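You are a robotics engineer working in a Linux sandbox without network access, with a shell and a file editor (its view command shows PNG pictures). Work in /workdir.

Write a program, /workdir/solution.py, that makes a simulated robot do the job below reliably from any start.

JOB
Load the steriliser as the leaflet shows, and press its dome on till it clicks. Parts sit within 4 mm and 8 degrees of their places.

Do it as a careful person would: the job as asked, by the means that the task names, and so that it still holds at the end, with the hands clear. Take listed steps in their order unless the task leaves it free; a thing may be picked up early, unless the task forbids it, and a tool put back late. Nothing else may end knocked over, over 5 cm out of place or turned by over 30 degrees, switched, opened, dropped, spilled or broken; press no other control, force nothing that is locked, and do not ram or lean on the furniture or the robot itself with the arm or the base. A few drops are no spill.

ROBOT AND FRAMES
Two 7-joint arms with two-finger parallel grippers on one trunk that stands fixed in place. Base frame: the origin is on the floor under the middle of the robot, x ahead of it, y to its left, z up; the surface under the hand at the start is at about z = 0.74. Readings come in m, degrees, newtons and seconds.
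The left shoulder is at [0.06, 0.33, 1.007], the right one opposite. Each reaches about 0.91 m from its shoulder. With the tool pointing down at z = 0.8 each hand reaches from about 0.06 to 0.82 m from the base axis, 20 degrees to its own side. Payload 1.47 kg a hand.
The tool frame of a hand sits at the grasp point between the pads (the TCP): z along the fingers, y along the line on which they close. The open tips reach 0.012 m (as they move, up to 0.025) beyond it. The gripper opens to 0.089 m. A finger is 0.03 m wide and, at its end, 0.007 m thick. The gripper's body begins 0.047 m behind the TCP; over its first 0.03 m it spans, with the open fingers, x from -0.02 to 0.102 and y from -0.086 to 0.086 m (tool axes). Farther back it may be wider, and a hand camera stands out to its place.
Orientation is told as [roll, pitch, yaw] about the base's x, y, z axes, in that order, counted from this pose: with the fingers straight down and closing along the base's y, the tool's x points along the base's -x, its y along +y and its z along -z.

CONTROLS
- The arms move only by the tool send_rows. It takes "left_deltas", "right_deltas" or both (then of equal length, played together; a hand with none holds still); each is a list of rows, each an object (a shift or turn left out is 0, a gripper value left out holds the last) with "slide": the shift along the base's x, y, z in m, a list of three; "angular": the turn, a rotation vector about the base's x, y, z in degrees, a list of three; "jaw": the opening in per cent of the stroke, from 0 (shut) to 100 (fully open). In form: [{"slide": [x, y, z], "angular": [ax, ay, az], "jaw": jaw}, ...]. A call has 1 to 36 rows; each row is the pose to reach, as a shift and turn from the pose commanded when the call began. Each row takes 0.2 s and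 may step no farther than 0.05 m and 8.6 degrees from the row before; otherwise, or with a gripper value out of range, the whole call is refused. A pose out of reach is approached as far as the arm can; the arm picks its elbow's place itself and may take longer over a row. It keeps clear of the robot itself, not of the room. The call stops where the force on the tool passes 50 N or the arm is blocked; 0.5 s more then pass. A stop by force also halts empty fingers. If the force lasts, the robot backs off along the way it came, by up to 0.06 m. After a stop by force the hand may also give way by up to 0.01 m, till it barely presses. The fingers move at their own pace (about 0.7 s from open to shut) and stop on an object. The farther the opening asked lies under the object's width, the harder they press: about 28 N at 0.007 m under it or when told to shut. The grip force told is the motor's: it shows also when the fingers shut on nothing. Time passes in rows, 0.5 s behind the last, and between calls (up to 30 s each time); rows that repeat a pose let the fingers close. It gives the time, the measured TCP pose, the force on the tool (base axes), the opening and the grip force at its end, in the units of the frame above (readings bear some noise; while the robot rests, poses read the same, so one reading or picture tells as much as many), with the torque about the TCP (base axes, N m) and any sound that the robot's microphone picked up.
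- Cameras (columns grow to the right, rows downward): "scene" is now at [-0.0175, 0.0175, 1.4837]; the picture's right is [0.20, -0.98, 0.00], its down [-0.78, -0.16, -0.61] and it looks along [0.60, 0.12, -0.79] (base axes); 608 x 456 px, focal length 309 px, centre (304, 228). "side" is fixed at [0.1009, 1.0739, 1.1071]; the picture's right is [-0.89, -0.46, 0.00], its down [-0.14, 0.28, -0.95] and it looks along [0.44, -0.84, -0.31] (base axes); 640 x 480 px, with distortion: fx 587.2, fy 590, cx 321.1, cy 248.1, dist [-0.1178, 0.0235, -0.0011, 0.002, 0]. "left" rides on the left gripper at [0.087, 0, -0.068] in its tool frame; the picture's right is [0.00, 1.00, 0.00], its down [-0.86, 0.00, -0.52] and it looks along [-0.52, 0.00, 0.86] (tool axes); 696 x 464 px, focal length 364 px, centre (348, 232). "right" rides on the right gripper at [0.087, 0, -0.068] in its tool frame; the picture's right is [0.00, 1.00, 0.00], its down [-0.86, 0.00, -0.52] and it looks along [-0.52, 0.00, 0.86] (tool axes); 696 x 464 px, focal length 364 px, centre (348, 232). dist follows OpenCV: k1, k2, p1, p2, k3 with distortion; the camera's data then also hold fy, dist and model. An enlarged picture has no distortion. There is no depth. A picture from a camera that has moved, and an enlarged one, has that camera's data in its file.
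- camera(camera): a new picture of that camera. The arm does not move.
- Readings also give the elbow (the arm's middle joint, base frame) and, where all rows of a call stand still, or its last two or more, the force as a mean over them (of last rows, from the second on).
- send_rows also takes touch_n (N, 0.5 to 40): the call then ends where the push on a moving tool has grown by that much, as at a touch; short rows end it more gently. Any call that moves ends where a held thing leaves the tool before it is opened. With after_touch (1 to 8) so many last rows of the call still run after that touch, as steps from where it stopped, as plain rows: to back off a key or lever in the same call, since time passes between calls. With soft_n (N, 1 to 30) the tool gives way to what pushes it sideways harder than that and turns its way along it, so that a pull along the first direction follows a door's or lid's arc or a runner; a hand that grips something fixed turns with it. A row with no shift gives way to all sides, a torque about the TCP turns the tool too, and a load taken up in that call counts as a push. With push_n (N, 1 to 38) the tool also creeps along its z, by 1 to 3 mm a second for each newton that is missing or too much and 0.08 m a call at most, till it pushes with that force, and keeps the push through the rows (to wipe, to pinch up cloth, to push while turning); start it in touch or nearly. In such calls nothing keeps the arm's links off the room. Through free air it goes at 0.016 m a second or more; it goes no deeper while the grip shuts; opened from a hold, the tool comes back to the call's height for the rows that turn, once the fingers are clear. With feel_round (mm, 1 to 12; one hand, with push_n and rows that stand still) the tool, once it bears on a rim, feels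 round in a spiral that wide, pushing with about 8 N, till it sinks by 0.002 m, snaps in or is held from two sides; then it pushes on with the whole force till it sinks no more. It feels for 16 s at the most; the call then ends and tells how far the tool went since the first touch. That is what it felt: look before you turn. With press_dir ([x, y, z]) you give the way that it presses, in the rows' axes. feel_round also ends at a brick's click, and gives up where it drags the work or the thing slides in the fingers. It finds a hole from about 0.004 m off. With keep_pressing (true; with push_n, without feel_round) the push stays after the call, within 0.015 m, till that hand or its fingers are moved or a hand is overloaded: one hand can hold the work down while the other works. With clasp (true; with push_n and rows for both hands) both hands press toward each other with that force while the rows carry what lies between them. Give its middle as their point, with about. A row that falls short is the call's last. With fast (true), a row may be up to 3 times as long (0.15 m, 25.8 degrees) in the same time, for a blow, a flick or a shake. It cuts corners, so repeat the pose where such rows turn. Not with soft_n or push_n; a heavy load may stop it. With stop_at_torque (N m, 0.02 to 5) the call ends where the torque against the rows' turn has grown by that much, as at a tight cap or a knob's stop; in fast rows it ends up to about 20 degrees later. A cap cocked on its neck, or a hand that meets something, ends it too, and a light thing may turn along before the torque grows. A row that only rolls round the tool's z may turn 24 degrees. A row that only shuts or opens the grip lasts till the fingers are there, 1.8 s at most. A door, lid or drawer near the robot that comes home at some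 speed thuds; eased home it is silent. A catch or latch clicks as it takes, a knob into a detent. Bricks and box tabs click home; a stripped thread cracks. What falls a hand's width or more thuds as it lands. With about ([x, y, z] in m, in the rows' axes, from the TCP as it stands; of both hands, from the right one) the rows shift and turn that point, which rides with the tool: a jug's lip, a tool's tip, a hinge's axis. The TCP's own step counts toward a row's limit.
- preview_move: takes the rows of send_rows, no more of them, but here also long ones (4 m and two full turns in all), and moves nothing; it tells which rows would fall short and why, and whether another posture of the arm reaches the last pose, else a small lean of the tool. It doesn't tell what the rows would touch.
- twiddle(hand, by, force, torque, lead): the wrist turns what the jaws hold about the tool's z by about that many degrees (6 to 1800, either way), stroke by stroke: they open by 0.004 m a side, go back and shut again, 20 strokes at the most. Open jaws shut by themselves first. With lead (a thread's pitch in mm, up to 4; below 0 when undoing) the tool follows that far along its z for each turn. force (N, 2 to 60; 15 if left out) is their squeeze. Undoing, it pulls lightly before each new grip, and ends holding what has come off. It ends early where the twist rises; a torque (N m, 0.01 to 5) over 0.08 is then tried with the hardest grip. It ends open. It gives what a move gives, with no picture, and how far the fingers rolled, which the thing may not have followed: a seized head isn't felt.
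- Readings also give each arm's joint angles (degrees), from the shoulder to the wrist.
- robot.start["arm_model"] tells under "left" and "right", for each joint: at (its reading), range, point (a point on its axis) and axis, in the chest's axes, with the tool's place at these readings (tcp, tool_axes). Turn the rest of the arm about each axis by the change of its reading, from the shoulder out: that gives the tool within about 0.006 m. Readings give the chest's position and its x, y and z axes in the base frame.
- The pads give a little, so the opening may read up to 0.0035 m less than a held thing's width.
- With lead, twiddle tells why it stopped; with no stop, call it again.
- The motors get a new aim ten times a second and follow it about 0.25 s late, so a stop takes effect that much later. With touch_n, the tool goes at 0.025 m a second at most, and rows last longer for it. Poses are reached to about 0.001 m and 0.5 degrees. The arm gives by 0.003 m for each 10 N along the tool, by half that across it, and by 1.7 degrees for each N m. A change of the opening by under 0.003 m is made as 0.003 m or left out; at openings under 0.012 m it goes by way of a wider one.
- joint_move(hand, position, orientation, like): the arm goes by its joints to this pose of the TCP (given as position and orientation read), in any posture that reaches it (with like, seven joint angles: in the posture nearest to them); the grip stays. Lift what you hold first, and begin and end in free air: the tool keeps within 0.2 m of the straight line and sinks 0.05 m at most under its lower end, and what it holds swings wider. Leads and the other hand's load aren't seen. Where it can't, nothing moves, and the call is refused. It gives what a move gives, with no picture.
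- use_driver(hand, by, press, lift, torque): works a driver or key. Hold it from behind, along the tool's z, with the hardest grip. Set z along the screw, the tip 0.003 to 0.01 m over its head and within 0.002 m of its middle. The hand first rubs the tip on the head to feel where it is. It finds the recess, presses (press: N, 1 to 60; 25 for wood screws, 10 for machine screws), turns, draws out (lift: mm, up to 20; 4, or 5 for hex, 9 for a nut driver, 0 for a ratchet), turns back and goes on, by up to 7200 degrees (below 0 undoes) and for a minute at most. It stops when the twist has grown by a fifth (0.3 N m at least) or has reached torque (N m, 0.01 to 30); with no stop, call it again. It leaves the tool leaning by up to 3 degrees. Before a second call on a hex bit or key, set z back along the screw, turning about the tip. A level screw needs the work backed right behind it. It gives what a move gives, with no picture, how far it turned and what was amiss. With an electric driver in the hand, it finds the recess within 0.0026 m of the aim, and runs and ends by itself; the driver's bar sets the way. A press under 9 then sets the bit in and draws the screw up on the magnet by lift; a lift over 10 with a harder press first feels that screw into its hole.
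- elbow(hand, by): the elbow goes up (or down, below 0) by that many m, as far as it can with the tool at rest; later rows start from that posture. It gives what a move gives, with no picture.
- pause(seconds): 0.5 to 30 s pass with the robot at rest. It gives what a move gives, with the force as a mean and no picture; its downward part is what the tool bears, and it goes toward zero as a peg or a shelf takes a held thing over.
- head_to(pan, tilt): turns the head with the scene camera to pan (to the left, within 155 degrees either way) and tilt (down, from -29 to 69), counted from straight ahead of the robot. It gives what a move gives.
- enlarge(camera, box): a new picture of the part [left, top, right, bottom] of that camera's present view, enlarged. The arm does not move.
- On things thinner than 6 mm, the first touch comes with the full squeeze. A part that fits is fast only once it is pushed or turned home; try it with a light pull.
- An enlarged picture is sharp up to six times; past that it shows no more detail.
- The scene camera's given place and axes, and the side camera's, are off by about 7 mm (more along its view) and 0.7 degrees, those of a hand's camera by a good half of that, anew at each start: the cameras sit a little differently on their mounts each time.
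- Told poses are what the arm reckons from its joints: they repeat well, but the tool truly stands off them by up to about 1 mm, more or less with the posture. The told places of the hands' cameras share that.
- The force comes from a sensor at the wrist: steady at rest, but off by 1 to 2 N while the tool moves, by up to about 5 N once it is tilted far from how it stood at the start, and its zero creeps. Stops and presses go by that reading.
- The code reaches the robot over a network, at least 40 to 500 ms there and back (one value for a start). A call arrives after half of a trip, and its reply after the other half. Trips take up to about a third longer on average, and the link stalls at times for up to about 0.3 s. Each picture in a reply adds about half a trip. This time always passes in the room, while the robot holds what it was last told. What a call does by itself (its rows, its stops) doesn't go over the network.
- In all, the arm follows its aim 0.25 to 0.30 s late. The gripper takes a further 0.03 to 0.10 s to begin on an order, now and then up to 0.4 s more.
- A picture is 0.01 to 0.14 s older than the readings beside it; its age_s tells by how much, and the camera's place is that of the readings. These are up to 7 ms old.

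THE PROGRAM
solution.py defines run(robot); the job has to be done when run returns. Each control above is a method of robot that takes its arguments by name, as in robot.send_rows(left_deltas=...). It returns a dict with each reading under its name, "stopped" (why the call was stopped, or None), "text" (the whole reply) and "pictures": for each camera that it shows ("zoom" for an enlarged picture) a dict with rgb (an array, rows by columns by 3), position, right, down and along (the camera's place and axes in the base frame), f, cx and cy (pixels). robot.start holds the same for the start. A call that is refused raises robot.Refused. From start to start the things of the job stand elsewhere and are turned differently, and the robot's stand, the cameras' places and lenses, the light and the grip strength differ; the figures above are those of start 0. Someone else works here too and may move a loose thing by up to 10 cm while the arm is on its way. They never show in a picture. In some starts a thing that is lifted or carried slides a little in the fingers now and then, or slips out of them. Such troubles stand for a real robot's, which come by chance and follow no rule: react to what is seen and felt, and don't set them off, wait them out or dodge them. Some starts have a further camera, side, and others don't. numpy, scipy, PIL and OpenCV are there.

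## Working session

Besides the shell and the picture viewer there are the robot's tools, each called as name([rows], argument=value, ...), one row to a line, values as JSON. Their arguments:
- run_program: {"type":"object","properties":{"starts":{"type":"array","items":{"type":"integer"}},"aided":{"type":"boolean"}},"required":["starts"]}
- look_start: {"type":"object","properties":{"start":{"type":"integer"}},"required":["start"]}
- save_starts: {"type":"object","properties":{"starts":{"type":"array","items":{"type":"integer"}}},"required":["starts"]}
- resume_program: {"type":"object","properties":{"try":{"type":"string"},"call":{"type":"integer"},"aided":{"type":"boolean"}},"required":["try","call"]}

Start 0 reads:
time_s: 0.0
left_position: [0.4889, 0.354, 1.0506]
left_orientation: [0.0, 0.0, 0.0]
left_wrist_force: [0.0, 0.0, 0.0]
left_wrist_torque: [0.0, 0.0, 0.0]
left_grip_width: 0.0887
left_gripper_force: 0.1
left_joint angles: [-67.7, -19.1, 55.7, 113.1, 16.0, 78.4, 163.1]
left_elbow: [0.074, 0.251, 1.2941]
right_position: [0.3856, -0.0683, 1.0886]
right_orientation: [0.0, 0.0, 0.0]
right_wrist_force: [0.0, 0.0, 0.0]
right_wrist_torque: [0.0, 0.0, 0.0]
right_grip_width: 0.0887
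right_gripper_force: 0.1
right_joint angles: [37.1, -11.7, 1.5, 109.4, 0.3, 82.3, -141.4]
right_elbow: [0.0529, -0.3339, 1.305]
chest position: [-0.0, -0.0001, 1.0071]
chest axes: [[1.0, 0.0, 0.0], [0.0, 1.0, 0.0], [0.0, 0.0, 1.0]]
head pan, tilt: [11.6, 52.5]
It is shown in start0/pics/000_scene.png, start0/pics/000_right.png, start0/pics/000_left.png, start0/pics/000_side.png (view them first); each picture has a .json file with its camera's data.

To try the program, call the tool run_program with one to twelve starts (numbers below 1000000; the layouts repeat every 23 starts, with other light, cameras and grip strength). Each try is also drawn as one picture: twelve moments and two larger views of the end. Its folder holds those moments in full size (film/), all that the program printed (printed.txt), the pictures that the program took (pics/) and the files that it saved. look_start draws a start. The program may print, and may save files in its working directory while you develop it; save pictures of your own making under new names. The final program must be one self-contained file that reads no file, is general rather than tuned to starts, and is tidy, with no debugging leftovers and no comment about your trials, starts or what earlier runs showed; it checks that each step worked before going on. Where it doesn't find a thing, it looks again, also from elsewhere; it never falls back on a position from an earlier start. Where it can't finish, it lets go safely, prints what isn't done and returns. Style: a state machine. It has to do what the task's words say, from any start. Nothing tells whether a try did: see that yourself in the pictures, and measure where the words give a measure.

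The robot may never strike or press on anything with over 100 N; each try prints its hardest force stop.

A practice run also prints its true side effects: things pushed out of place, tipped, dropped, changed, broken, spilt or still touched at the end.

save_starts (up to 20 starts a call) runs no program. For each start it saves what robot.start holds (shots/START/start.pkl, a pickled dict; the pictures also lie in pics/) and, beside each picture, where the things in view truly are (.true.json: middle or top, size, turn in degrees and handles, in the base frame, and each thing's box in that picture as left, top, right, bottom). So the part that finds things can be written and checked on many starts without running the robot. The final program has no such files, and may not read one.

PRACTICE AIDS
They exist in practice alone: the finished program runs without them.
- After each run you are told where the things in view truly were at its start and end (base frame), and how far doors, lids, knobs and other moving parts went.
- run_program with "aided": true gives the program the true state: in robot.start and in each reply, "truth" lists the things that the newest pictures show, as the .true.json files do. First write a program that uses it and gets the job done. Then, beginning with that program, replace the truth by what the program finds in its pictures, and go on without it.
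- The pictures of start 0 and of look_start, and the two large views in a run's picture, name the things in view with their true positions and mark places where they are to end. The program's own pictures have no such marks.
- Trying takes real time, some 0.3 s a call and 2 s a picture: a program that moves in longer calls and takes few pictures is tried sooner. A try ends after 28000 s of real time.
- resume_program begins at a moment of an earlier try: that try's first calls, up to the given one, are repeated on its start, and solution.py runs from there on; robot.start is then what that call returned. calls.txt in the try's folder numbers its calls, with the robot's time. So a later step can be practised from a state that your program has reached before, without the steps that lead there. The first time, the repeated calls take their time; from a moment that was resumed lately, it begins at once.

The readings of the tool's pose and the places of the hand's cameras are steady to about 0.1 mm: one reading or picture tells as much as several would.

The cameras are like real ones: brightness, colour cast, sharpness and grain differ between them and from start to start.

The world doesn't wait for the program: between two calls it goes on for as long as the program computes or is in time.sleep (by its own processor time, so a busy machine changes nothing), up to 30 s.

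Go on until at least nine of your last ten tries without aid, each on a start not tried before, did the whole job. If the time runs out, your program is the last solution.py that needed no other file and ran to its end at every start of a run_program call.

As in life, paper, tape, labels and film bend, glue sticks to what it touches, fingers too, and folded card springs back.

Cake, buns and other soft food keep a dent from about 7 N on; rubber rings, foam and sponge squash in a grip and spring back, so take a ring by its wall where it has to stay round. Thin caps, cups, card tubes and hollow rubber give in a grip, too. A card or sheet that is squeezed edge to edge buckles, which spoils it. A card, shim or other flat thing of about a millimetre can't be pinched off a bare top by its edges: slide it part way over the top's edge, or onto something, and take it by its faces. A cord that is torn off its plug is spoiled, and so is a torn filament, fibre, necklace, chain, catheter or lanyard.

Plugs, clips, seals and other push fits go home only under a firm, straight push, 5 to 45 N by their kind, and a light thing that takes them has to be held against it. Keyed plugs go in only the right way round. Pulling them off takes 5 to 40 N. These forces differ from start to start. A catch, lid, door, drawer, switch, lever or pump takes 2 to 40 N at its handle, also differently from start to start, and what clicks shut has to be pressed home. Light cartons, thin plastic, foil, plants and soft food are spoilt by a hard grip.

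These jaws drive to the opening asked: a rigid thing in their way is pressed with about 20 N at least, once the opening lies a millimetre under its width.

```bash
cd /workdir; ls -laR . | head -50; for f in start0/pics/*.json; do echo $f; cat $f; echo; done
```

```text
.:
total 16
drwxr-xr-x  4 agent agent 4096 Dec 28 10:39 .
drwxr-xr-x 22 root  root  4096 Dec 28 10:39 ..
drwxr-xr-x  2 agent agent 4096 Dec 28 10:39 pics
drwxr-xr-x  3 agent agent 4096 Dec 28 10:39 start0

./pics:
total 8
drwxr-xr-x 2 agent agent 4096 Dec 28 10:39 .
drwxr-xr-x 4 agent agent 4096 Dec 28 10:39 ..

./start0:
total 12
drwxr-xr-x 3 agent agent 4096 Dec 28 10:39 .
drwxr-xr-x 4 agent agent 4096 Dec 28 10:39 ..
drwxr-xr-x 2 agent agent 4096 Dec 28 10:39 pics

./start0/pics:
total 1516
drwxr-xr-x 2 agent agent   4096 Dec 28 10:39 .
drwxr-xr-x 3 agent agent   4096 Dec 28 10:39 ..
-rw-r--r-- 1 agent agent    193 Jan  1  1970 000_left.json
-rw-r--r-- 1 agent agent 392031 Jan  1  1970 000_left.png
-rw-r--r-- 1 agent agent    196 Jan  1  1970 000_right.json
-rw-r--r-- 1 agent agent 377345 Jan  1  1970 000_right.png
-rw-r--r-- 1 agent agent    199 Jan  1  1970 000_scene.json
-rw-r--r-- 1 agent agent 336974 Jan  1  1970 000_scene.png
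-rw-r--r-- 1 agent agent    277 Jan  1  1970 000_side.json
-rw-r--r-- 1 agent agent 411755 Jan  1  1970 000_side.png
start0/pics/000_left.json
{"position": [0.4019, 0.3535, 1.1188], "right": [-0.0022, 1.0, -0.0012], "down": [0.8554, 0.0025, 0.5179], "along": [0.5179, 0.0, -0.8554], "f": 364.1, "cx": 348.0, "cy": 232.0, "age_s": 0.024}
start0/pics/000_right.json
{"position": [0.2986, -0.0687, 1.1569], "right": [-0.0012, 1.0, -0.002], "down": [0.8558, 0.002, 0.5172], "along": [0.5172, -0.0012, -0.8558], "f": 364.1, "cx": 348.0, "cy": 232.0, "age_s": 0.025}
start0/pics/000_scene.json
{"position": [-0.0175, 0.0175, 1.4837], "right": [0.2015, -0.9795, 0.0], "down": [-0.7768, -0.1598, -0.6091], "along": [0.5966, 0.1228, -0.7931], "f": 309.3, "cx": 304.0, "cy": 228.0, "age_s": 0.022}
start0/pics/000_side.json
{"position": [0.1009, 1.0739, 1.1071], "right": [-0.8884, -0.4592, 0.0], "down": [-0.1444, 0.2793, -0.9493], "along": [0.4359, -0.8433, -0.3144], "f": 587.2, "cx": 321.1, "cy": 248.1, "fy": 590.0, "dist": [-0.1178, 0.0235, -0.0011, 0.002, 0], "model": "radial", "age_s": 0.076}
```

View /workdir/start0/pics/000_scene.png

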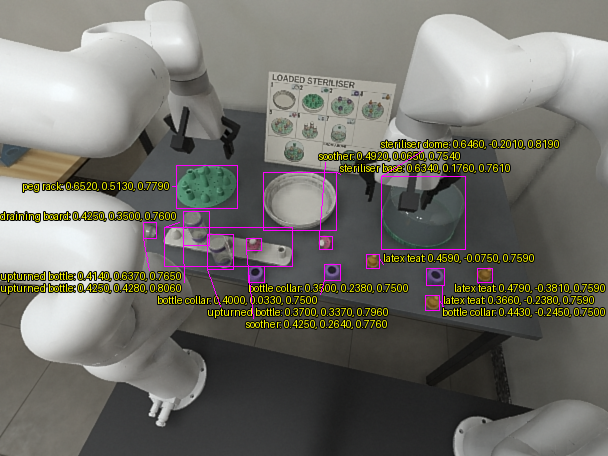

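View /workdir/start0/pics/000_right.png

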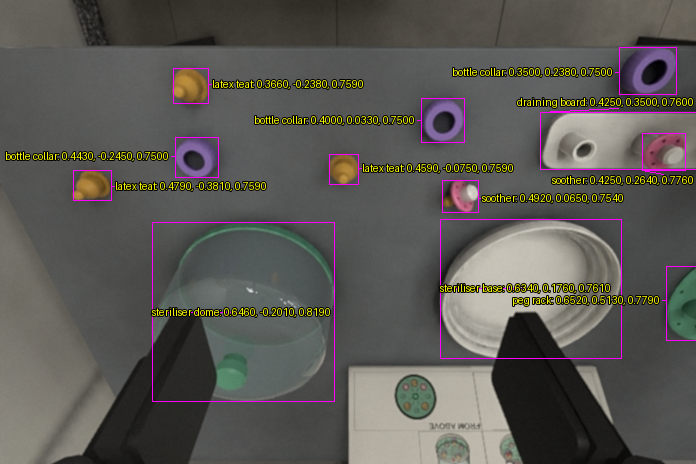

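View /workdir/start0/pics/000_left.png

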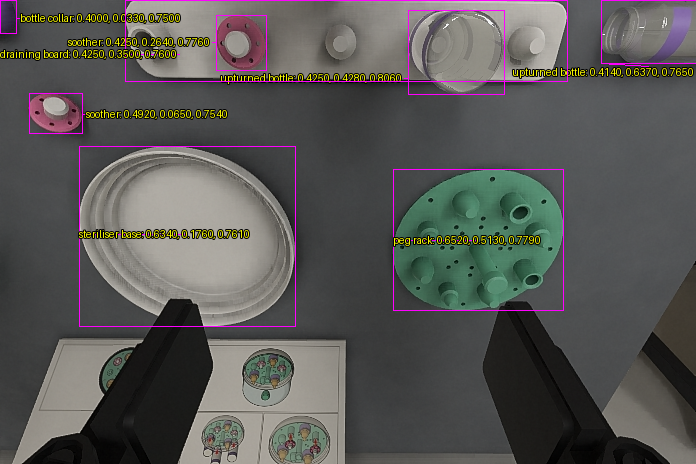

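View /workdir/start0/pics/000_side.png

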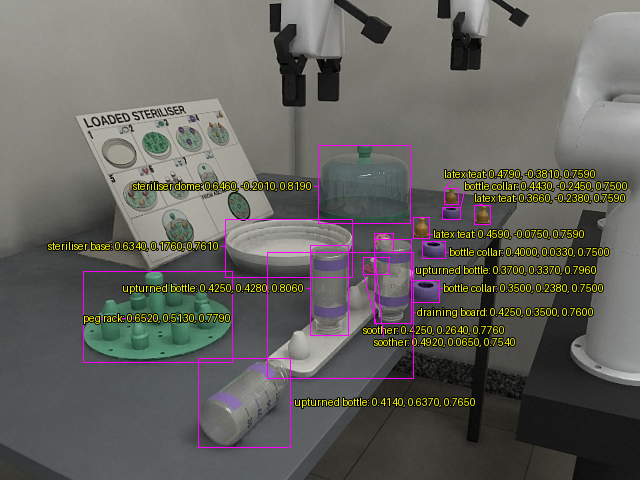

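save_starts(starts=[0,1,2,3,4,5,6,7,8,9,10,11,12,13,14,15,16,17,18,19])

```text
shots/0: start.pkl, pics/000_scene.true.json, pics/000_right.true.json, pics/000_left.true.json, pics/000_side.true.json
shots/1: start.pkl, pics/000_scene.true.json, pics/000_right.true.json, pics/000_left.true.json, pics/000_side.true.json
shots/2: start.pkl, pics/000_scene.true.json, pics/000_right.true.json, pics/000_left.true.json, pics/000_side.true.json
shots/3: start.pkl, pics/000_scene.true.json, pics/000_right.true.json, pics/000_left.true.json, pics/000_side.true.json
shots/4: start.pkl, pics/000_scene.true.json, pics/000_right.true.json, pics/000_left.true.json, pics/000_side.true.json
shots/5: start.pkl, pics/000_scene.true.json, pics/000_right.true.json, pics/000_left.true.json, pics/000_side.true.json
shots/6: start.pkl, pics/000_scene.true.json, pics/000_right.true.json, pics/000_left.true.json, pics/000_side.true.json
shots/7: start.pkl, pics/000_scene.true.json, pics/000_right.true.json, pics/000_left.true.json, pics/000_side.true.json
shots/8: start.pkl, pics/000_scene.true.json, pics/000_right.true.json, pics/000_left.true.json, pics/000_side.true.json
shots/9: start.pkl, pics/000_scene.true.json, pics/000_right.true.json, pics/000_left.true.json, pics/000_side.true.json
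shots/10: start.pkl, pics/000_scene.true.json, pics/000_right.true.json, pics/000_left.true.json, pics/000_side.true.json
shots/11: start.pkl, pics/000_scene.true.json, pics/000_right.true.json, pics/000_left.true.json, pics/000_side.true.json
shots/12: start.pkl, pics/000_scene.true.json, pics/000_right.true.json, pics/000_left.true.json, pics/000_side.true.json
shots/13: start.pkl, pics/000_scene.true.json, pics/000_right.true.json, pics/000_left.true.json, pics/000_side.true.json
shots/14: start.pkl, pics/000_scene.true.json, pics/000_right.true.json, pics/000_left.true.json, pics/000_side.true.json
shots/15: start.pkl, pics/000_scene.true.json, pics/000_right.true.json, pics/000_left.true.json, pics/000_side.true.json
shots/16: start.pkl, pics/000_scene.true.json, pics/000_right.true.json, pics/000_left.true.json, pics/000_side.true.json
shots/17: start.pkl, pics/000_scene.true.json, pics/000_right.true.json, pics/000_left.true.json, pics/000_side.true.json
shots/18: start.pkl, pics/000_scene.true.json, pics/000_right.true.json, pics/000_left.true.json, pics/000_side.true.json
shots/19: start.pkl, pics/000_scene.true.json, pics/000_right.true.json, pics/000_left.true.json, pics/000_side.true.json
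```

```bash
cd /workdir; cat > solution.py <<'EOF'
import pickle
def run(robot):
    s = robot.start
    print({k:(v if k not in ('pictures','arm_model') else None) for k,v in s.items()})
    print(s['arm_model'])
    r = robot.enlarge(camera='scene', box=[255,60,405,172])
    print(r.keys()); print(r['text'])
    r = robot.enlarge(camera='side', box=[70,90,290,275])
EOF
nproc; free -g; python3 -c "import numpy, scipy, cv2, PIL; print(numpy.__version__, scipy.__version__, cv2.__version__, PIL.__version__)"; python3 --version; pip list 2>/dev/null
```

```text
2
               total        used        free      shared  buff/cache   available
Mem:               3           0           3           0           0           3
Swap:              0           0           0
2.3.5 1.16.1 4.12.0 12.3.0
Python 3.13.15
```

run_program(starts=[0], aided=true)

```text
start 0: the program ran to its end; ended at 0 s after 2 calls; force stops 0; side effects: none; picture: runs/002_start0/film.png
truly, at the start (base frame, m): steriliser base middle [0.634, 0.176, 0.761], turned 57.0 degrees; peg rack middle [0.652, 0.513, 0.779], turned -158.0 degrees; upturned bottle middle [0.414, 0.637, 0.765], turned -180.0 degrees; bottle collar middle [0.35, 0.238, 0.75], turned 72.0 degrees; latex teat middle [0.459, -0.075, 0.759], turned -162.0 degrees; upturned bottle middle [0.425, 0.428, 0.806], turned -65.0 degrees; bottle collar middle [0.4, 0.033, 0.75], turned 27.0 degrees; latex teat middle [0.366, -0.238, 0.759], turned -18.0 degrees; upturned bottle middle [0.37, 0.337, 0.796], turned -156.0 degrees; bottle collar middle [0.443, -0.245, 0.75], turned -83.0 degrees; latex teat middle [0.479, -0.381, 0.759], turned -117.0 degrees; soother middle [0.425, 0.264, 0.776], turned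 -90.0 degrees; soother middle [0.492, 0.065, 0.754], turned -97.0 degrees; steriliser dome middle [0.646, -0.201, 0.819], turned 85.0 degrees; draining board middle [0.425, 0.35, 0.76], turned -90.0 degrees
truly, at the end (base frame, m): steriliser base middle [0.634, 0.176, 0.761], turned 57.0 degrees; peg rack middle [0.652, 0.513, 0.779], turned -158.0 degrees; upturned bottle middle [0.414, 0.637, 0.765], turned -180.0 degrees; bottle collar middle [0.35, 0.238, 0.75], turned 72.0 degrees; latex teat middle [0.459, -0.075, 0.759], turned -162.0 degrees; upturned bottle middle [0.425, 0.428, 0.806], turned -65.0 degrees; bottle collar middle [0.4, 0.033, 0.75], turned 27.0 degrees; latex teat middle [0.366, -0.238, 0.759], turned -18.0 degrees; upturned bottle middle [0.37, 0.337, 0.796], turned -156.0 degrees; bottle collar middle [0.443, -0.245, 0.75], turned -83.0 degrees; latex teat middle [0.479, -0.381, 0.759], turned -117.0 degrees; soother middle [0.425, 0.264, 0.776], turned -90.0 degrees; soother middle [0.492, 0.065, 0.754], turned -97.0 degrees; steriliser dome middle [0.646, -0.201, 0.819], turned 85.0 degrees; draining board middle [0.425, 0.35, 0.76], turned -90.0 degrees
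[0.443, -0.245, 0.75], 'size': [0.042, 0.042, 0.02], 'yaw': -83.0, 'tilt': 0, 'foot_top_z': [0.74, 0.759]}, {'name': 'latex teat', 'centre': [0.479, -0.381, 0.759], 'size': [0.035, 0.035, 0.038], 'yaw': -117.0, 'tilt': 0, 'foot_top_z': [0.74, 0.778]}, {'name': 'soother', 'centre': [0.425, 0.264, 0.776], 'size': [0.04, 0.04, 0.045], 'yaw': -90.0, 'tilt': 0, 'foot_top_z': [0.754, 0.799]}, {'name': 'soother', 'centre': [0.492, 0.065, 0.754], 'size': [0.04, 0.04, 0.045], 'yaw': -97.0, 'tilt': 59, 'foot_top_z': [0.719, 0.79]}, {'name': 'steriliser dome', 'centre': [0.646, -0.201, 0.819], 'size': [0.223, 0.223, 0.158], 'yaw': 85.0, 'tilt': 0, 'foot_top_z': [0.74, 0.898]}, {'name': 'draining board', 'centre': [0.425, 0.35, 0.76], 'size': [0.39, 0.064, 0.04], 'yaw': -90.0, 'tilt': 0, 'foot_top_z': [0.74, 0.78]}], 'pictures': None, 'arm_model': None}
{'left': {'at': [-67.73, -19.12, 55.7, 113.13, 16.04, 78.37, 163.14], 'range': [[-175.0, 175.0], [-116.0, 118.0], [-175.0, 175.0], [-3.0, 181.0], [-175.0, 175.0], [-95.0, 178.0], [-175.0, 175.0]], 'point': [[0.06, 0.33, 0.0], [0.06, 0.33, 0.0], [0.0236, 0.2412, 0.2768], [0.0744, 0.2506, 0.2865], [0.416, 0.3319, 0.2905], [0.416, 0.3319, 0.2905], [0.4887, 0.3539, 0.1935]], 'axis': [[0.0, 0.0, -1.0], [-0.9254, 0.3789, 0.0], [0.1241, 0.3031, -0.9449], [-0.2257, 0.9359, 0.2705], [-0.9373, -0.2843, 0.2014], [-0.2903, 0.9569, -0.0002], [-0.0002, 0.0001, 1.0]], 'slides': [False, False, False, False, False, False, False], 'tcp': [0.4888, 0.3539, 0.0437], 'tool_axes': [[-1.0, -0.0003, -0.0002], [-0.0003, 1.0, -0.0001], [0.0002, -0.0001, -1.0]]}, 'right': {'at': [37.09, -11.68, 1.5, 109.4, 0.29, 82.34, -141.42], 'range': [[-175.0, 175.0], [-116.0, 118.0], [-175.0, 175.0], [-3.0, 181.0], [-175.0, 175.0], [-95.0, 178.0], [-175.0, 175.0]], 'point':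 [[0.06, -0.33, 0.0], [0.06, -0.33, 0.0], [0.0127, -0.3658, 0.2869], [0.0528, -0.3337, 0.2976], [0.3262, -0.1155, 0.3284], [0.3262, -0.1155, 0.3284], [0.3856, -0.0682, 0.2313]], 'axis': [[0.0, 0.0, 1.0], [-0.6031, 0.7977, 0.0], [-0.1615, -0.1221, 0.9793], [-0.6234, 0.7819, -0.0053], [0.7752, 0.6172, -0.1343], [-0.6229, 0.7823, -0.0002], [-0.0006, -0.0008, -1.0]], 'slides': [False, False, False, False, False, False, False], 'tcp': [0.3856, -0.0683, 0.0815], 'tool_axes': [[-1.0, 0.0008, 0.0006], [0.0008, 1.0, -0.0008], [-0.0006, -0.0008, -1.0]]}}
dict_keys(['stopped', 'text', '4.05 times; it has an f, cx and cy of its own', 'truth', 'pictures'])
4.05 times; it has an f, cx and cy of its own
```

```bash
cd /workdir; ls shots/0 shots/0/pics; cat shots/0/pics/000_scene.true.json; echo; cat shots/0/pics/000_side.true.json
```

```text
shots/0:
pics
start.pkl

shots/0/pics:
000_left.json
000_left.png
000_left.true.json
000_right.json
000_right.png
000_right.true.json
000_scene.json
000_scene.png
000_scene.true.json
000_side.json
000_side.png
000_side.true.json
{"time_s": 0.0, "things": [{"name": "steriliser base", "centre": [0.634, 0.176, 0.761], "size": [0.234, 0.234, 0.042], "yaw": 57.0, "tilt": 0, "foot_top_z": [0.74, 0.782], "box": [263, 172, 336, 230]}, {"name": "peg rack", "centre": [0.652, 0.513, 0.779], "size": [0.206, 0.206, 0.078], "yaw": -158.0, "tilt": 0, "foot_top_z": [0.74, 0.818], "box": [176, 165, 237, 208]}, {"name": "upturned bottle", "centre": [0.414, 0.637, 0.765], "size": [0.049, 0.049, 0.112], "yaw": -180.0, "tilt": 90, "foot_top_z": [0.737, 0.792], "box": [143, 222, 156, 238]}, {"name": "bottle collar", "centre": [0.35, 0.238, 0.75], "size": [0.042, 0.042, 0.02], "yaw": 72.0, "tilt": 0, "foot_top_z": [0.74, 0.759], "box": [248, 266, 264, 282]}, {"name":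 "latex teat", "centre": [0.459, -0.075, 0.759], "size": [0.035, 0.035, 0.038], "yaw": -162.0, "tilt": 0, "foot_top_z": [0.74, 0.778], "box": [366, 254, 379, 268]}, {"name": "upturned bottle", "centre": [0.425, 0.428, 0.806], "size": [0.049, 0.049, 0.112], "yaw": -65.0, "tilt": 0, "foot_top_z": [0.75, 0.862], "box": [183, 211, 209, 245]}, {"name": "bottle collar", "centre": [0.4, 0.033, 0.75], "size": [0.042, 0.042, 0.02], "yaw": 27.0, "tilt": 0, "foot_top_z": [0.74, 0.759], "box": [324, 264, 340, 280]}, {"name": "latex teat", "centre": [0.366, -0.238, 0.759], "size": [0.035, 0.035, 0.038], "yaw": -18.0, "tilt": 0, "foot_top_z": [0.74, 0.778], "box": [425, 295, 439, 310]}, {"name": "upturned bottle", "centre": [0.37, 0.337, 0.796], "size": [0.049, 0.049, 0.112], "yaw": -156.0, "tilt": 0, "foot_top_z": [0.74, 0.852], "box": [207, 234, 233, 269]}, {"name": "bottle collar", "centre": [0.443, -0.245, 0.75], "size": [0.042, 0.042, 0.02], "yaw": -83.0, "tilt": 0, "foot_top_z": [0.74, 0.759], "box": [426, 268, 444, 285]}, {"name": "latex teat", "centre": [0.479, -0.381, 0.759], "size": [0.035, 0.035, 0.038], "yaw": -117.0, "tilt": 0, "foot_top_z": [0.74, 0.778], "box": [477, 268, 492, 282]}, {"name": "soother", "centre": [0.425, 0.264, 0.776], "size": [0.04, 0.04, 0.045], "yaw": -90.0, "tilt": 0, "foot_top_z": [0.754, 0.799], "box": [246, 238, 261, 250]}, {"name": "soother", "centre": [0.492, 0.065, 0.754], "size": [0.04, 0.04, 0.045], "yaw": -97.0, "tilt": 59, "foot_top_z": [0.719, 0.79], "box": [319, 236, 332, 249]}, {"name": "steriliser dome", "centre": [0.646, -0.201, 0.819], "size": [0.223, 0.223, 0.158], "yaw": 85.0, "tilt": 0, "foot_top_z": [0.74, 0.898], "box": [381, 176, 465, 249]}, {"name": "draining board", "centre": [0.425, 0.35, 0.76], "size": [0.39, 0.064, 0.04],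 "yaw": -90.0, "tilt": 0, "foot_top_z": [0.74, 0.78], "box": [164, 227, 292, 266]}]}
{"time_s": 0.0, "things": [{"name": "steriliser base", "centre": [0.634, 0.176, 0.761], "size": [0.234, 0.234, 0.042], "yaw": 57.0, "tilt": 0, "foot_top_z": [0.74, 0.782], "box": [225, 219, 352, 277]}, {"name": "peg rack", "centre": [0.652, 0.513, 0.779], "size": [0.206, 0.206, 0.078], "yaw": -158.0, "tilt": 0, "foot_top_z": [0.74, 0.818], "box": [83, 271, 232, 362]}, {"name": "upturned bottle", "centre": [0.414, 0.637, 0.765], "size": [0.049, 0.049, 0.112], "yaw": -180.0, "tilt": 90, "foot_top_z": [0.737, 0.792], "box": [198, 358, 290, 447]}, {"name": "bottle collar", "centre": [0.35, 0.238, 0.75], "size": [0.042, 0.042, 0.02], "yaw": 72.0, "tilt": 0, "foot_top_z": [0.74, 0.759], "box": [411, 280, 439, 302]}, {"name": "latex teat", "centre": [0.459, -0.075, 0.759], "size": [0.035, 0.035, 0.038], "yaw": -162.0, "tilt": 0, "foot_top_z": [0.74, 0.778], "box": [413, 217, 429, 238]}, {"name": "upturned bottle", "centre": [0.425, 0.428, 0.806], "size": [0.049, 0.049, 0.112], "yaw": -65.0, "tilt": 0, "foot_top_z": [0.75, 0.862], "box": [310, 245, 348, 335]}, {"name": "bottle collar", "centre": [0.4, 0.033, 0.75], "size": [0.042, 0.042, 0.02], "yaw": 27.0, "tilt": 0, "foot_top_z": [0.74, 0.759], "box": [422, 241, 445, 258]}, {"name": "latex teat", "centre": [0.366, -0.238, 0.759], "size": [0.035, 0.035, 0.038], "yaw": -18.0, "tilt": 0, "foot_top_z": [0.74, 0.778], "box": [474, 205, 490, 224]}, {"name": "upturned bottle", "centre": [0.37, 0.337, 0.796], "size": [0.049, 0.049, 0.112], "yaw": -156.0, "tilt": 0, "foot_top_z": [0.74, 0.852], "box": [374, 239, 411, 323]}, {"name": "bottle collar", "centre": [0.443, -0.245, 0.75], "size": [0.042, 0.042, 0.02], "yaw": -83.0, "tilt": 0, "foot_top_z": [0.74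, 0.759], "box": [442, 207, 460, 219]}, {"name": "latex teat", "centre": [0.479, -0.381, 0.759], "size": [0.035, 0.035, 0.038], "yaw": -117.0, "tilt": 0, "foot_top_z": [0.74, 0.778], "box": [444, 188, 458, 204]}, {"name": "soother", "centre": [0.425, 0.264, 0.776], "size": [0.04, 0.04, 0.045], "yaw": -90.0, "tilt": 0, "foot_top_z": [0.754, 0.799], "box": [363, 257, 389, 274]}, {"name": "soother", "centre": [0.492, 0.065, 0.754], "size": [0.04, 0.04, 0.045], "yaw": -97.0, "tilt": 59, "foot_top_z": [0.719, 0.79], "box": [374, 233, 393, 252]}, {"name": "steriliser dome", "centre": [0.646, -0.201, 0.819], "size": [0.223, 0.223, 0.158], "yaw": 85.0, "tilt": 0, "foot_top_z": [0.74, 0.898], "box": [318, 145, 410, 223]}, {"name": "draining board", "centre": [0.425, 0.35, 0.76], "size": [0.39, 0.064, 0.04], "yaw": -90.0, "tilt": 0, "foot_top_z": [0.74, 0.78], "box": [267, 252, 413, 378]}]}
```

```bash
cd /workdir; ls -R runs/002_start0; cat runs/002_start0/calls.txt
```

```text
runs/002_start0:
calls.txt
film
film.png
pics
printed.txt
solution.py

runs/002_start0/film:
00_0s.png
01_0s.png
02_0s.png
03_0s.png
04_0s.png
05_0s.png
06_0s.png
07_0s.png
08_0s.png
09_0s.png
10_0s.png
11_0s.png

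runs/002_start0/pics:
000_left.json
000_left.png
000_right.json
000_right.png
000_scene.json
000_scene.png
000_side.json
000_side.png
001_zoom.json
001_zoom.png
002_zoom.json
002_zoom.png
1 0.1 s enlarge
2 0.2 s enlarge
```

View /workdir/runs/002_start0/pics/001_zoom.png

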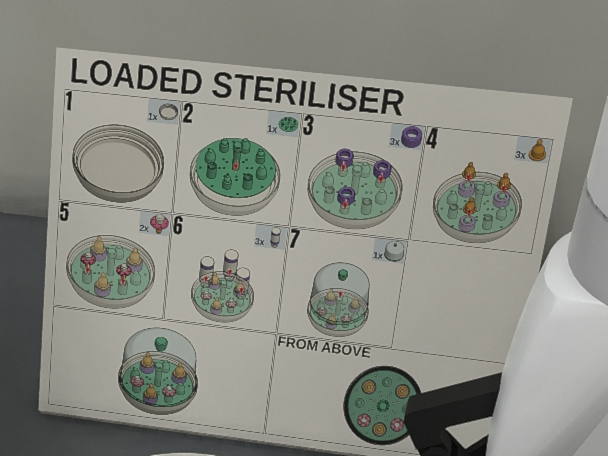

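View /workdir/runs/002_start0/pics/002_zoom.png

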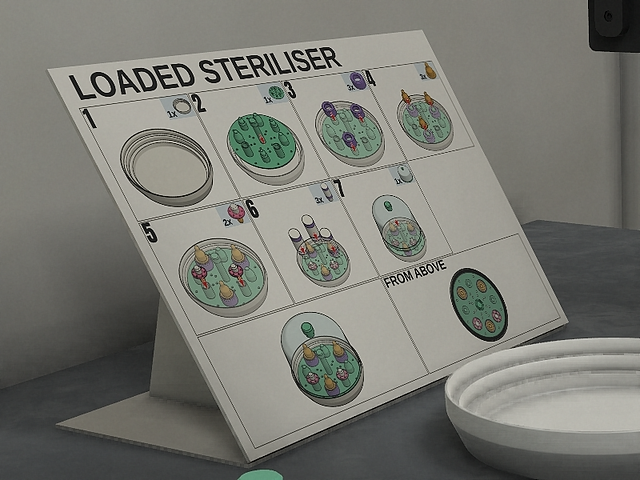

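View /workdir/runs/002_start0/film.png

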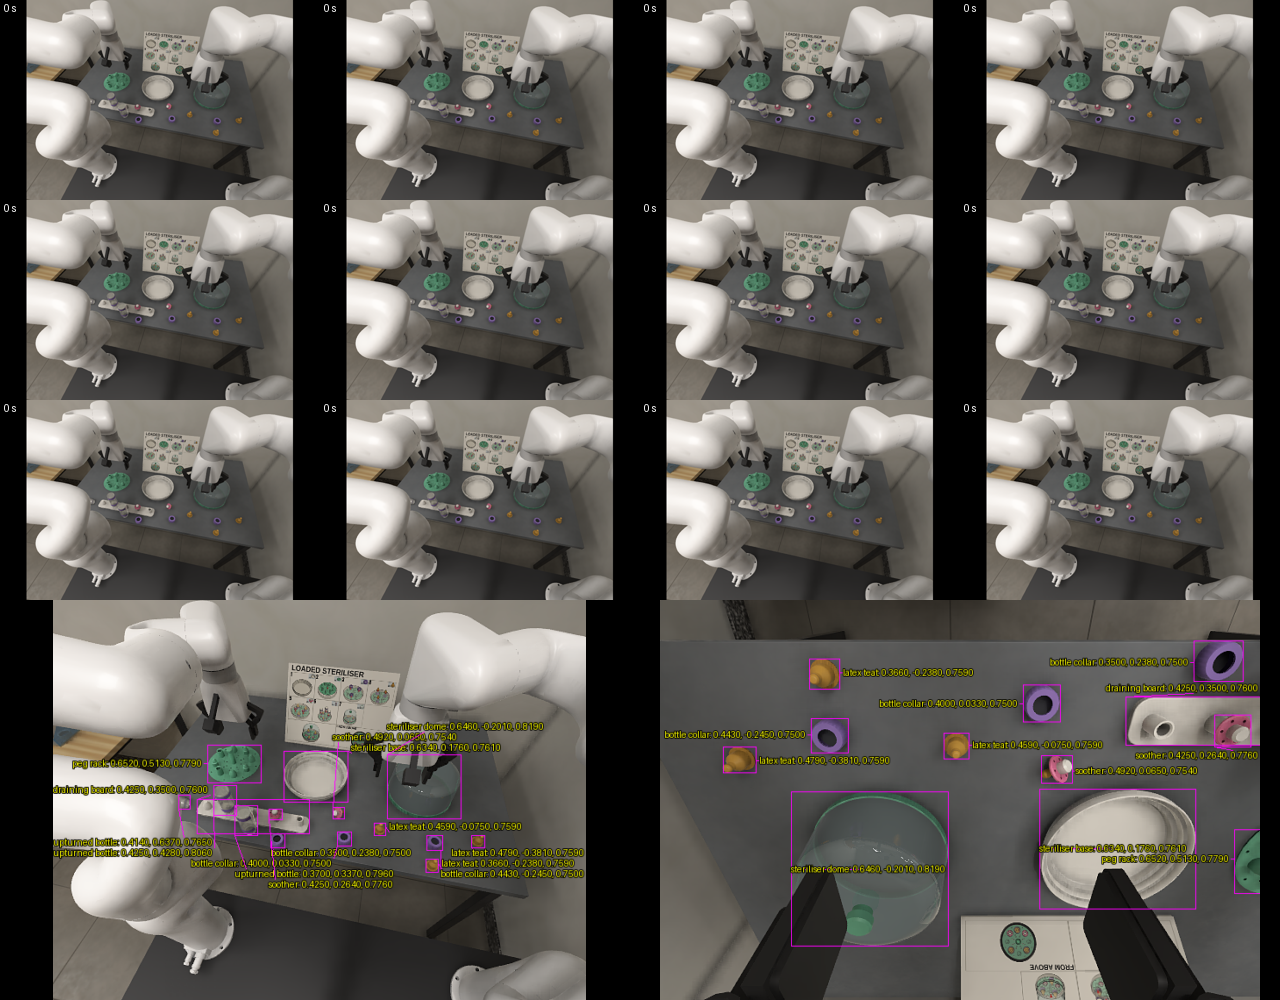

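```bash
cd /workdir; mkdir -p tools tmp; cat > tools/list_starts.py <<'EOF'
import json,glob,pickle,sys
for s in map(int,sys.argv[1:]):
    things={}
    for f in glob.glob(f'shots/{s}/pics/*.true.json'):
        for t in json.load(open(f))['things']:
            things[(t['name'],tuple(t['centre']))]=t
    st=pickle.load(open(f'shots/{s}/start.pkl','rb'))
    print('START',s,list(st['pictures']),st['left_position'],st['right_position'],st['head pan, tilt'],st['chest position'])
    by={}
    for k,t in sorted(things.items()):
        by.setdefault((t['name'],tuple(t['size'])),[]).append(f"{t['centre']} y{t['yaw']:.0f}"+(f" T{t['tilt']}" if t['tilt'] else ''))
    for k,v in by.items():
        print('  ',k[0],k[1],'; '.join(v))
EOF
python3 tools/list_starts.py 0 1 2 3 4 5 6 7 8 9
```

```text
START 0 ['scene', 'right', 'left', 'side'] [0.4889, 0.354, 1.0506] [0.3856, -0.0683, 1.0886] [11.6, 52.5] [-0.0, -0.0001, 1.0071]
   bottle collar (0.042, 0.042, 0.02) [0.35, 0.238, 0.75] y72; [0.4, 0.033, 0.75] y27; [0.443, -0.245, 0.75] y-83
   draining board (0.39, 0.064, 0.04) [0.425, 0.35, 0.76] y-90
   latex teat (0.035, 0.035, 0.038) [0.366, -0.238, 0.759] y-18; [0.459, -0.075, 0.759] y-162; [0.479, -0.381, 0.759] y-117
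   peg rack (0.206, 0.206, 0.078) [0.652, 0.513, 0.779] y-158
   soother (0.04, 0.04, 0.045) [0.425, 0.264, 0.776] y-90; [0.492, 0.065, 0.754] y-97 T59
   steriliser base (0.234, 0.234, 0.042) [0.634, 0.176, 0.761] y57
   steriliser dome (0.223, 0.223, 0.158) [0.646, -0.201, 0.819] y85
   upturned bottle (0.049, 0.049, 0.112) [0.37, 0.337, 0.796] y-156; [0.414, 0.637, 0.765] y-180 T90; [0.425, 0.428, 0.806] y-65
START 1 ['scene', 'right', 'left', 'side'] [0.4112, 0.212, 1.0909] [0.4349, -0.1591, 1.0524] [3.9, 53.3] [-0.0001, 0.0, 1.007]
   bottle collar (0.042, 0.042, 0.02) [0.362, -0.093, 0.75] y-132; [0.437, -0.076, 0.75] y-161; [0.47, -0.279, 0.75] y39
   draining board (0.39, 0.064, 0.04) [0.425, 0.25, 0.76] y-90
   latex teat (0.035, 0.035, 0.038) [0.494, -0.157, 0.759] y99; [0.496, -0.425, 0.759] y-51; [0.503, -0.489, 0.759] y149
   peg rack (0.206, 0.206, 0.078) [0.649, 0.346, 0.779] y1
   soother (0.04, 0.04, 0.045) [0.465, 0.237, 0.759] y-40 T40; [0.468, 0.357, 0.759] y-98 T40
   steriliser base (0.234, 0.234, 0.042) [0.639, 0.047, 0.761] y-81
   steriliser dome (0.223, 0.223, 0.158) [0.68, -0.255, 0.819] y-104
   upturned bottle (0.049, 0.049, 0.112) [0.334, 0.292, 0.796] y74; [0.398, 0.01, 0.796] y-55; [0.545, 0.497, 0.796] y-8
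START 2 ['scene', 'right', 'left', 'side'] [0.4407, 0.1414, 1.0304] [0.4733, -0.2285, 1.0036] [3.9, 43.0] [0.0, -0.0, 1.0069]
   bottle collar (0.042, 0.042, 0.02) [0.496, -0.283, 0.75] y81; [0.531, -0.007, 0.75] y-154; [0.535, -0.123, 0.75] y-125
   draining board (0.39, 0.064, 0.04) [0.525, 0.3, 0.76] y-90
   latex teat (0.035, 0.035, 0.038) [0.462, -0.174, 0.759] y82; [0.466, -0.093, 0.759] y143; [0.507, -0.392, 0.759] y122
   peg rack (0.206, 0.206, 0.078) [0.768, 0.408, 0.779] y-145
   soother (0.04, 0.04, 0.045) [0.486, -0.018, 0.754] y176 T59; [0.572, 0.333, 0.759] y-79 T40
   steriliser base (0.234, 0.234, 0.042) [0.737, 0.081, 0.761] y-112
   steriliser dome (0.223, 0.223, 0.158) [0.724, -0.259, 0.819] y-160
   upturned bottle (0.049, 0.049, 0.112) [0.474, 0.339, 0.796] y4; [0.493, 0.546, 0.796] y89; [0.552, 0.439, 0.806] y79
START 3 ['scene', 'right', 'left', 'side'] [0.4468, 0.1215, 1.0016] [0.4726, -0.1905, 0.9817] [5.0, 49.7] [-0.0, 0.0001, 1.0071]
   bottle collar (0.042, 0.042, 0.02) [0.513, -0.207, 0.75] y12; [0.518, 0.006, 0.75] y-128; [0.524, -0.294, 0.75] y160
   draining board (0.39, 0.064, 0.04) [0.525, 0.25, 0.76] y-90
   latex teat (0.035, 0.035, 0.038) [0.464, -0.071, 0.759] y53; [0.537, -0.379, 0.759] y175; [0.548, -0.436, 0.759] y-162
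   peg rack (0.206, 0.206, 0.078) [0.771, 0.343, 0.779] y-85
   soother (0.04, 0.04, 0.045) [0.467, 0.079, 0.763] y-104; [0.525, 0.082, 0.776] y-90
   steriliser base (0.234, 0.234, 0.042) [0.743, 0.059, 0.761] y-77
   steriliser dome (0.223, 0.223, 0.158) [0.723, -0.233, 0.819] y-89
   upturned bottle (0.049, 0.049, 0.112) [0.461, 0.158, 0.796] y95; [0.554, 0.293, 0.806] y150; [0.555, 0.515, 0.796] y83
START 4 ['scene', 'right', 'left', 'side'] [0.4542, 0.2807, 1.0114] [0.4585, -0.0629, 1.0074] [10.2, 47.6] [0.0, -0.0001, 1.007]
   bottle collar (0.042, 0.042, 0.02) [0.538, -0.055, 0.75] y-72; [0.552, 0.136, 0.75] y-9; [0.669, -0.002, 0.75] y-166
   draining board (0.39, 0.064, 0.04) [0.575, 0.4, 0.76] y-90
   latex teat (0.035, 0.035, 0.038) [0.603, -0.265, 0.759] y113; [0.637, -0.07, 0.759] y101; [0.65, -0.168, 0.759] y99
   peg rack (0.206, 0.206, 0.078) [0.807, 0.545, 0.779] y176
   soother (0.04, 0.04, 0.045) [0.552, 0.494, 0.772] y-81; [0.62, 0.481, 0.759] y-92 T40
   steriliser base (0.234, 0.234, 0.042) [0.76, 0.191, 0.761] y87
   steriliser dome (0.223, 0.223, 0.158) [0.871, -0.079, 0.819] y-82
   upturned bottle (0.049, 0.049, 0.112) [0.515, 0.351, 0.796] y87; [0.652, 0.64, 0.796] y172; [0.675, 0.386, 0.764] y-84 T90
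START 5 ['scene', 'right', 'left', 'side'] [0.3884, 0.2518, 1.0608] [0.4586, -0.064, 0.9984] [13.9, 50.3] [-0.0002, 0.0001, 1.0071]
   bottle collar (0.042, 0.042, 0.02) [0.45, 0.05, 0.75] y-89; [0.501, 0.118, 0.75] y-84; [0.559, -0.148, 0.75] y-87
   draining board (0.39, 0.064, 0.04) [0.49, 0.367, 0.76] y-93
   latex teat (0.035, 0.035, 0.038) [0.453, -0.249, 0.759] y83; [0.461, -0.159, 0.759] y114; [0.547, -0.024, 0.759] y162
   peg rack (0.206, 0.206, 0.078) [0.702, 0.576, 0.779] y-83
   soother (0.04, 0.04, 0.045) [0.421, 0.222, 0.763] y-38; [0.482, 0.635, 0.763] y-7
   steriliser base (0.234, 0.234, 0.042) [0.679, 0.174, 0.761] y-96
   steriliser dome (0.223, 0.223, 0.158) [0.741, -0.145, 0.819] y109
   upturned bottle (0.049, 0.049, 0.112) [0.41, 0.554, 0.796] y2; [0.498, 0.527, 0.806] y-93; [0.646, 0.389, 0.796] y26
START 6 ['scene', 'right', 'left', 'side'] [0.4318, 0.3143, 1.0639] [0.4432, -0.1337, 1.0182] [9.1, 60.0] [0.0, 0.0001, 1.0069]
   bottle collar (0.042, 0.042, 0.02) [0.474, 0.074, 0.75] y59; [0.5, -0.118, 0.75] y66; [0.5, -0.044, 0.75] y111
   draining board (0.39, 0.064, 0.04) [0.475, 0.35, 0.76] y-90
   latex teat (0.035, 0.035, 0.038) [0.421, -0.012, 0.759] y42; [0.436, -0.231, 0.759] y12; [0.543, -0.201, 0.759] y63
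   peg rack (0.206, 0.206, 0.078) [0.669, 0.384, 0.779] y-179
   soother (0.04, 0.04, 0.045) [0.4, 0.191, 0.763] y-97; [0.492, 0.234, 0.772] y63
   steriliser base (0.234, 0.234, 0.042) [0.65, 0.15, 0.761] y-90
   steriliser dome (0.223, 0.223, 0.158) [0.733, -0.177, 0.819] y-85
   upturned bottle (0.049, 0.049, 0.112) [0.409, 0.291, 0.796] y-5; [0.604, 0.49, 0.765] y96 T89; [0.607, 0.539, 0.796] y136
START 7 ['scene', 'right', 'left', 'side'] [0.4824, 0.2413, 0.9927] [0.4522, -0.0989, 1.0117] [8.3, 49.4] [0.0001, 0.0, 1.0071]
   bottle collar (0.042, 0.042, 0.02) [0.455, 0.209, 0.75] y81; [0.502, -0.174, 0.75] y-106; [0.567, -0.053, 0.75] y88
   draining board (0.39, 0.064, 0.04) [0.525, 0.3, 0.76] y-90
   latex teat (0.035, 0.035, 0.038) [0.522, -0.298, 0.759] y-35; [0.577, -0.206, 0.759] y62; [0.612, -0.367, 0.759] y-139
   peg rack (0.206, 0.206, 0.078) [0.799, 0.48, 0.779] y83
   soother (0.04, 0.04, 0.045) [0.458, 0.506, 0.763] y-16; [0.638, 0.287, 0.763] y-32
   steriliser base (0.234, 0.234, 0.042) [0.742, 0.113, 0.761] y-97
   steriliser dome (0.223, 0.223, 0.158) [0.762, -0.195, 0.819] y-180
   upturned bottle (0.049, 0.049, 0.112) [0.5, 0.042, 0.796] y-41; [0.525, 0.378, 0.806] y-65; [0.525, 0.46, 0.806] y-90
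START 8 ['scene', 'right', 'left', 'side'] [0.3869, 0.2527, 1.0848] [0.3786, -0.1001, 1.0699] [16.7, 48.6] [-0.0001, -0.0002, 1.007]
   bottle collar (0.042, 0.042, 0.02) [0.504, 0.046, 0.75] y-167; [0.528, 0.134, 0.75] y-111; [0.559, -0.056, 0.75] y171
   draining board (0.39, 0.064, 0.04) [0.536, 0.414, 0.76] y-88
   latex teat (0.035, 0.035, 0.038) [0.567, -0.224, 0.759] y-3; [0.574, 0.025, 0.759] y174; [0.599, -0.15, 0.759] y-147
   peg rack (0.206, 0.206, 0.078) [0.748, 0.512, 0.779] y-77
   soother (0.04, 0.04, 0.045) [0.491, 0.385, 0.763] y99; [0.494, 0.218, 0.763] y-28
   steriliser base (0.234, 0.234, 0.042) [0.735, 0.213, 0.761] y-94
   steriliser dome (0.223, 0.223, 0.158) [0.839, -0.08, 0.819] y176
   upturned bottle (0.049, 0.049, 0.112) [0.481, 0.285, 0.796] y-82; [0.501, 0.554, 0.806] y160; [0.654, 0.348, 0.764] y90 T90
START 9 ['scene', 'right', 'left', 'side'] [0.4624, 0.2017, 1.0348] [0.4226, -0.1876, 1.0852] [4.3, 51.2] [0.0, 0.0001, 1.0069]
   bottle collar (0.042, 0.042, 0.02) [0.38, -0.081, 0.75] y-117; [0.412, 0.041, 0.75] y-26; [0.466, -0.402, 0.75] y103
   draining board (0.39, 0.064, 0.04) [0.389, 0.323, 0.76] y-89
   latex teat (0.035, 0.035, 0.038) [0.401, -0.405, 0.759] y-151; [0.409, -0.188, 0.759] y-127; [0.455, -0.325, 0.759] y-103
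   peg rack (0.206, 0.206, 0.078) [0.655, 0.409, 0.779] y-10
   soother (0.04, 0.04, 0.045) [0.346, 0.359, 0.763] y143; [0.347, 0.153, 0.763] y69
   steriliser base (0.234, 0.234, 0.042) [0.634, 0.114, 0.761] y-102
   steriliser dome (0.223, 0.223, 0.158) [0.641, -0.195, 0.819] y19
   upturned bottle (0.049, 0.049, 0.112) [0.476, 0.498, 0.796] y-170; [0.478, 0.419, 0.796] y-59; [0.503, 0.343, 0.765] y-81 T90
```

```bash
cd /workdir; cat > tools/mont.py <<'EOF'
import sys,cv2,numpy as np
out=sys.argv[1]; cols=int(sys.argv[2]); sc=float(sys.argv[3]); fs=sys.argv[4:]
ims=[]
for f in fs:
    im=cv2.imread(f)
    if im is None: continue
    im=cv2.resize(im,None,fx=sc,fy=sc,interpolation=cv2.INTER_AREA if sc<1 else cv2.INTER_CUBIC)
    cv2.putText(im,'/'.join(f.split('/')[-3:]).replace('pics/','')[-30:],(3,14),0,0.45,(0,255,255),1)
    ims.append(im)
h=max(i.shape[0] for i in ims); w=max(i.shape[1] for i in ims)
rows=(len(ims)+cols-1)//cols
M=np.zeros((rows*h,cols*w,3),np.uint8)
for k,i in enumerate(ims):
    M[k//cols*h:k//cols*h+i.shape[0],k%cols*w:k%cols*w+i.shape[1]]=i
cv2.imwrite(out,M)
EOF
python3 tools/mont.py tmp/m.png 3 1 shots/{1,2,3,4,5,6,7,8,9}/pics/000_scene.png
```

```text
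(no output)
```

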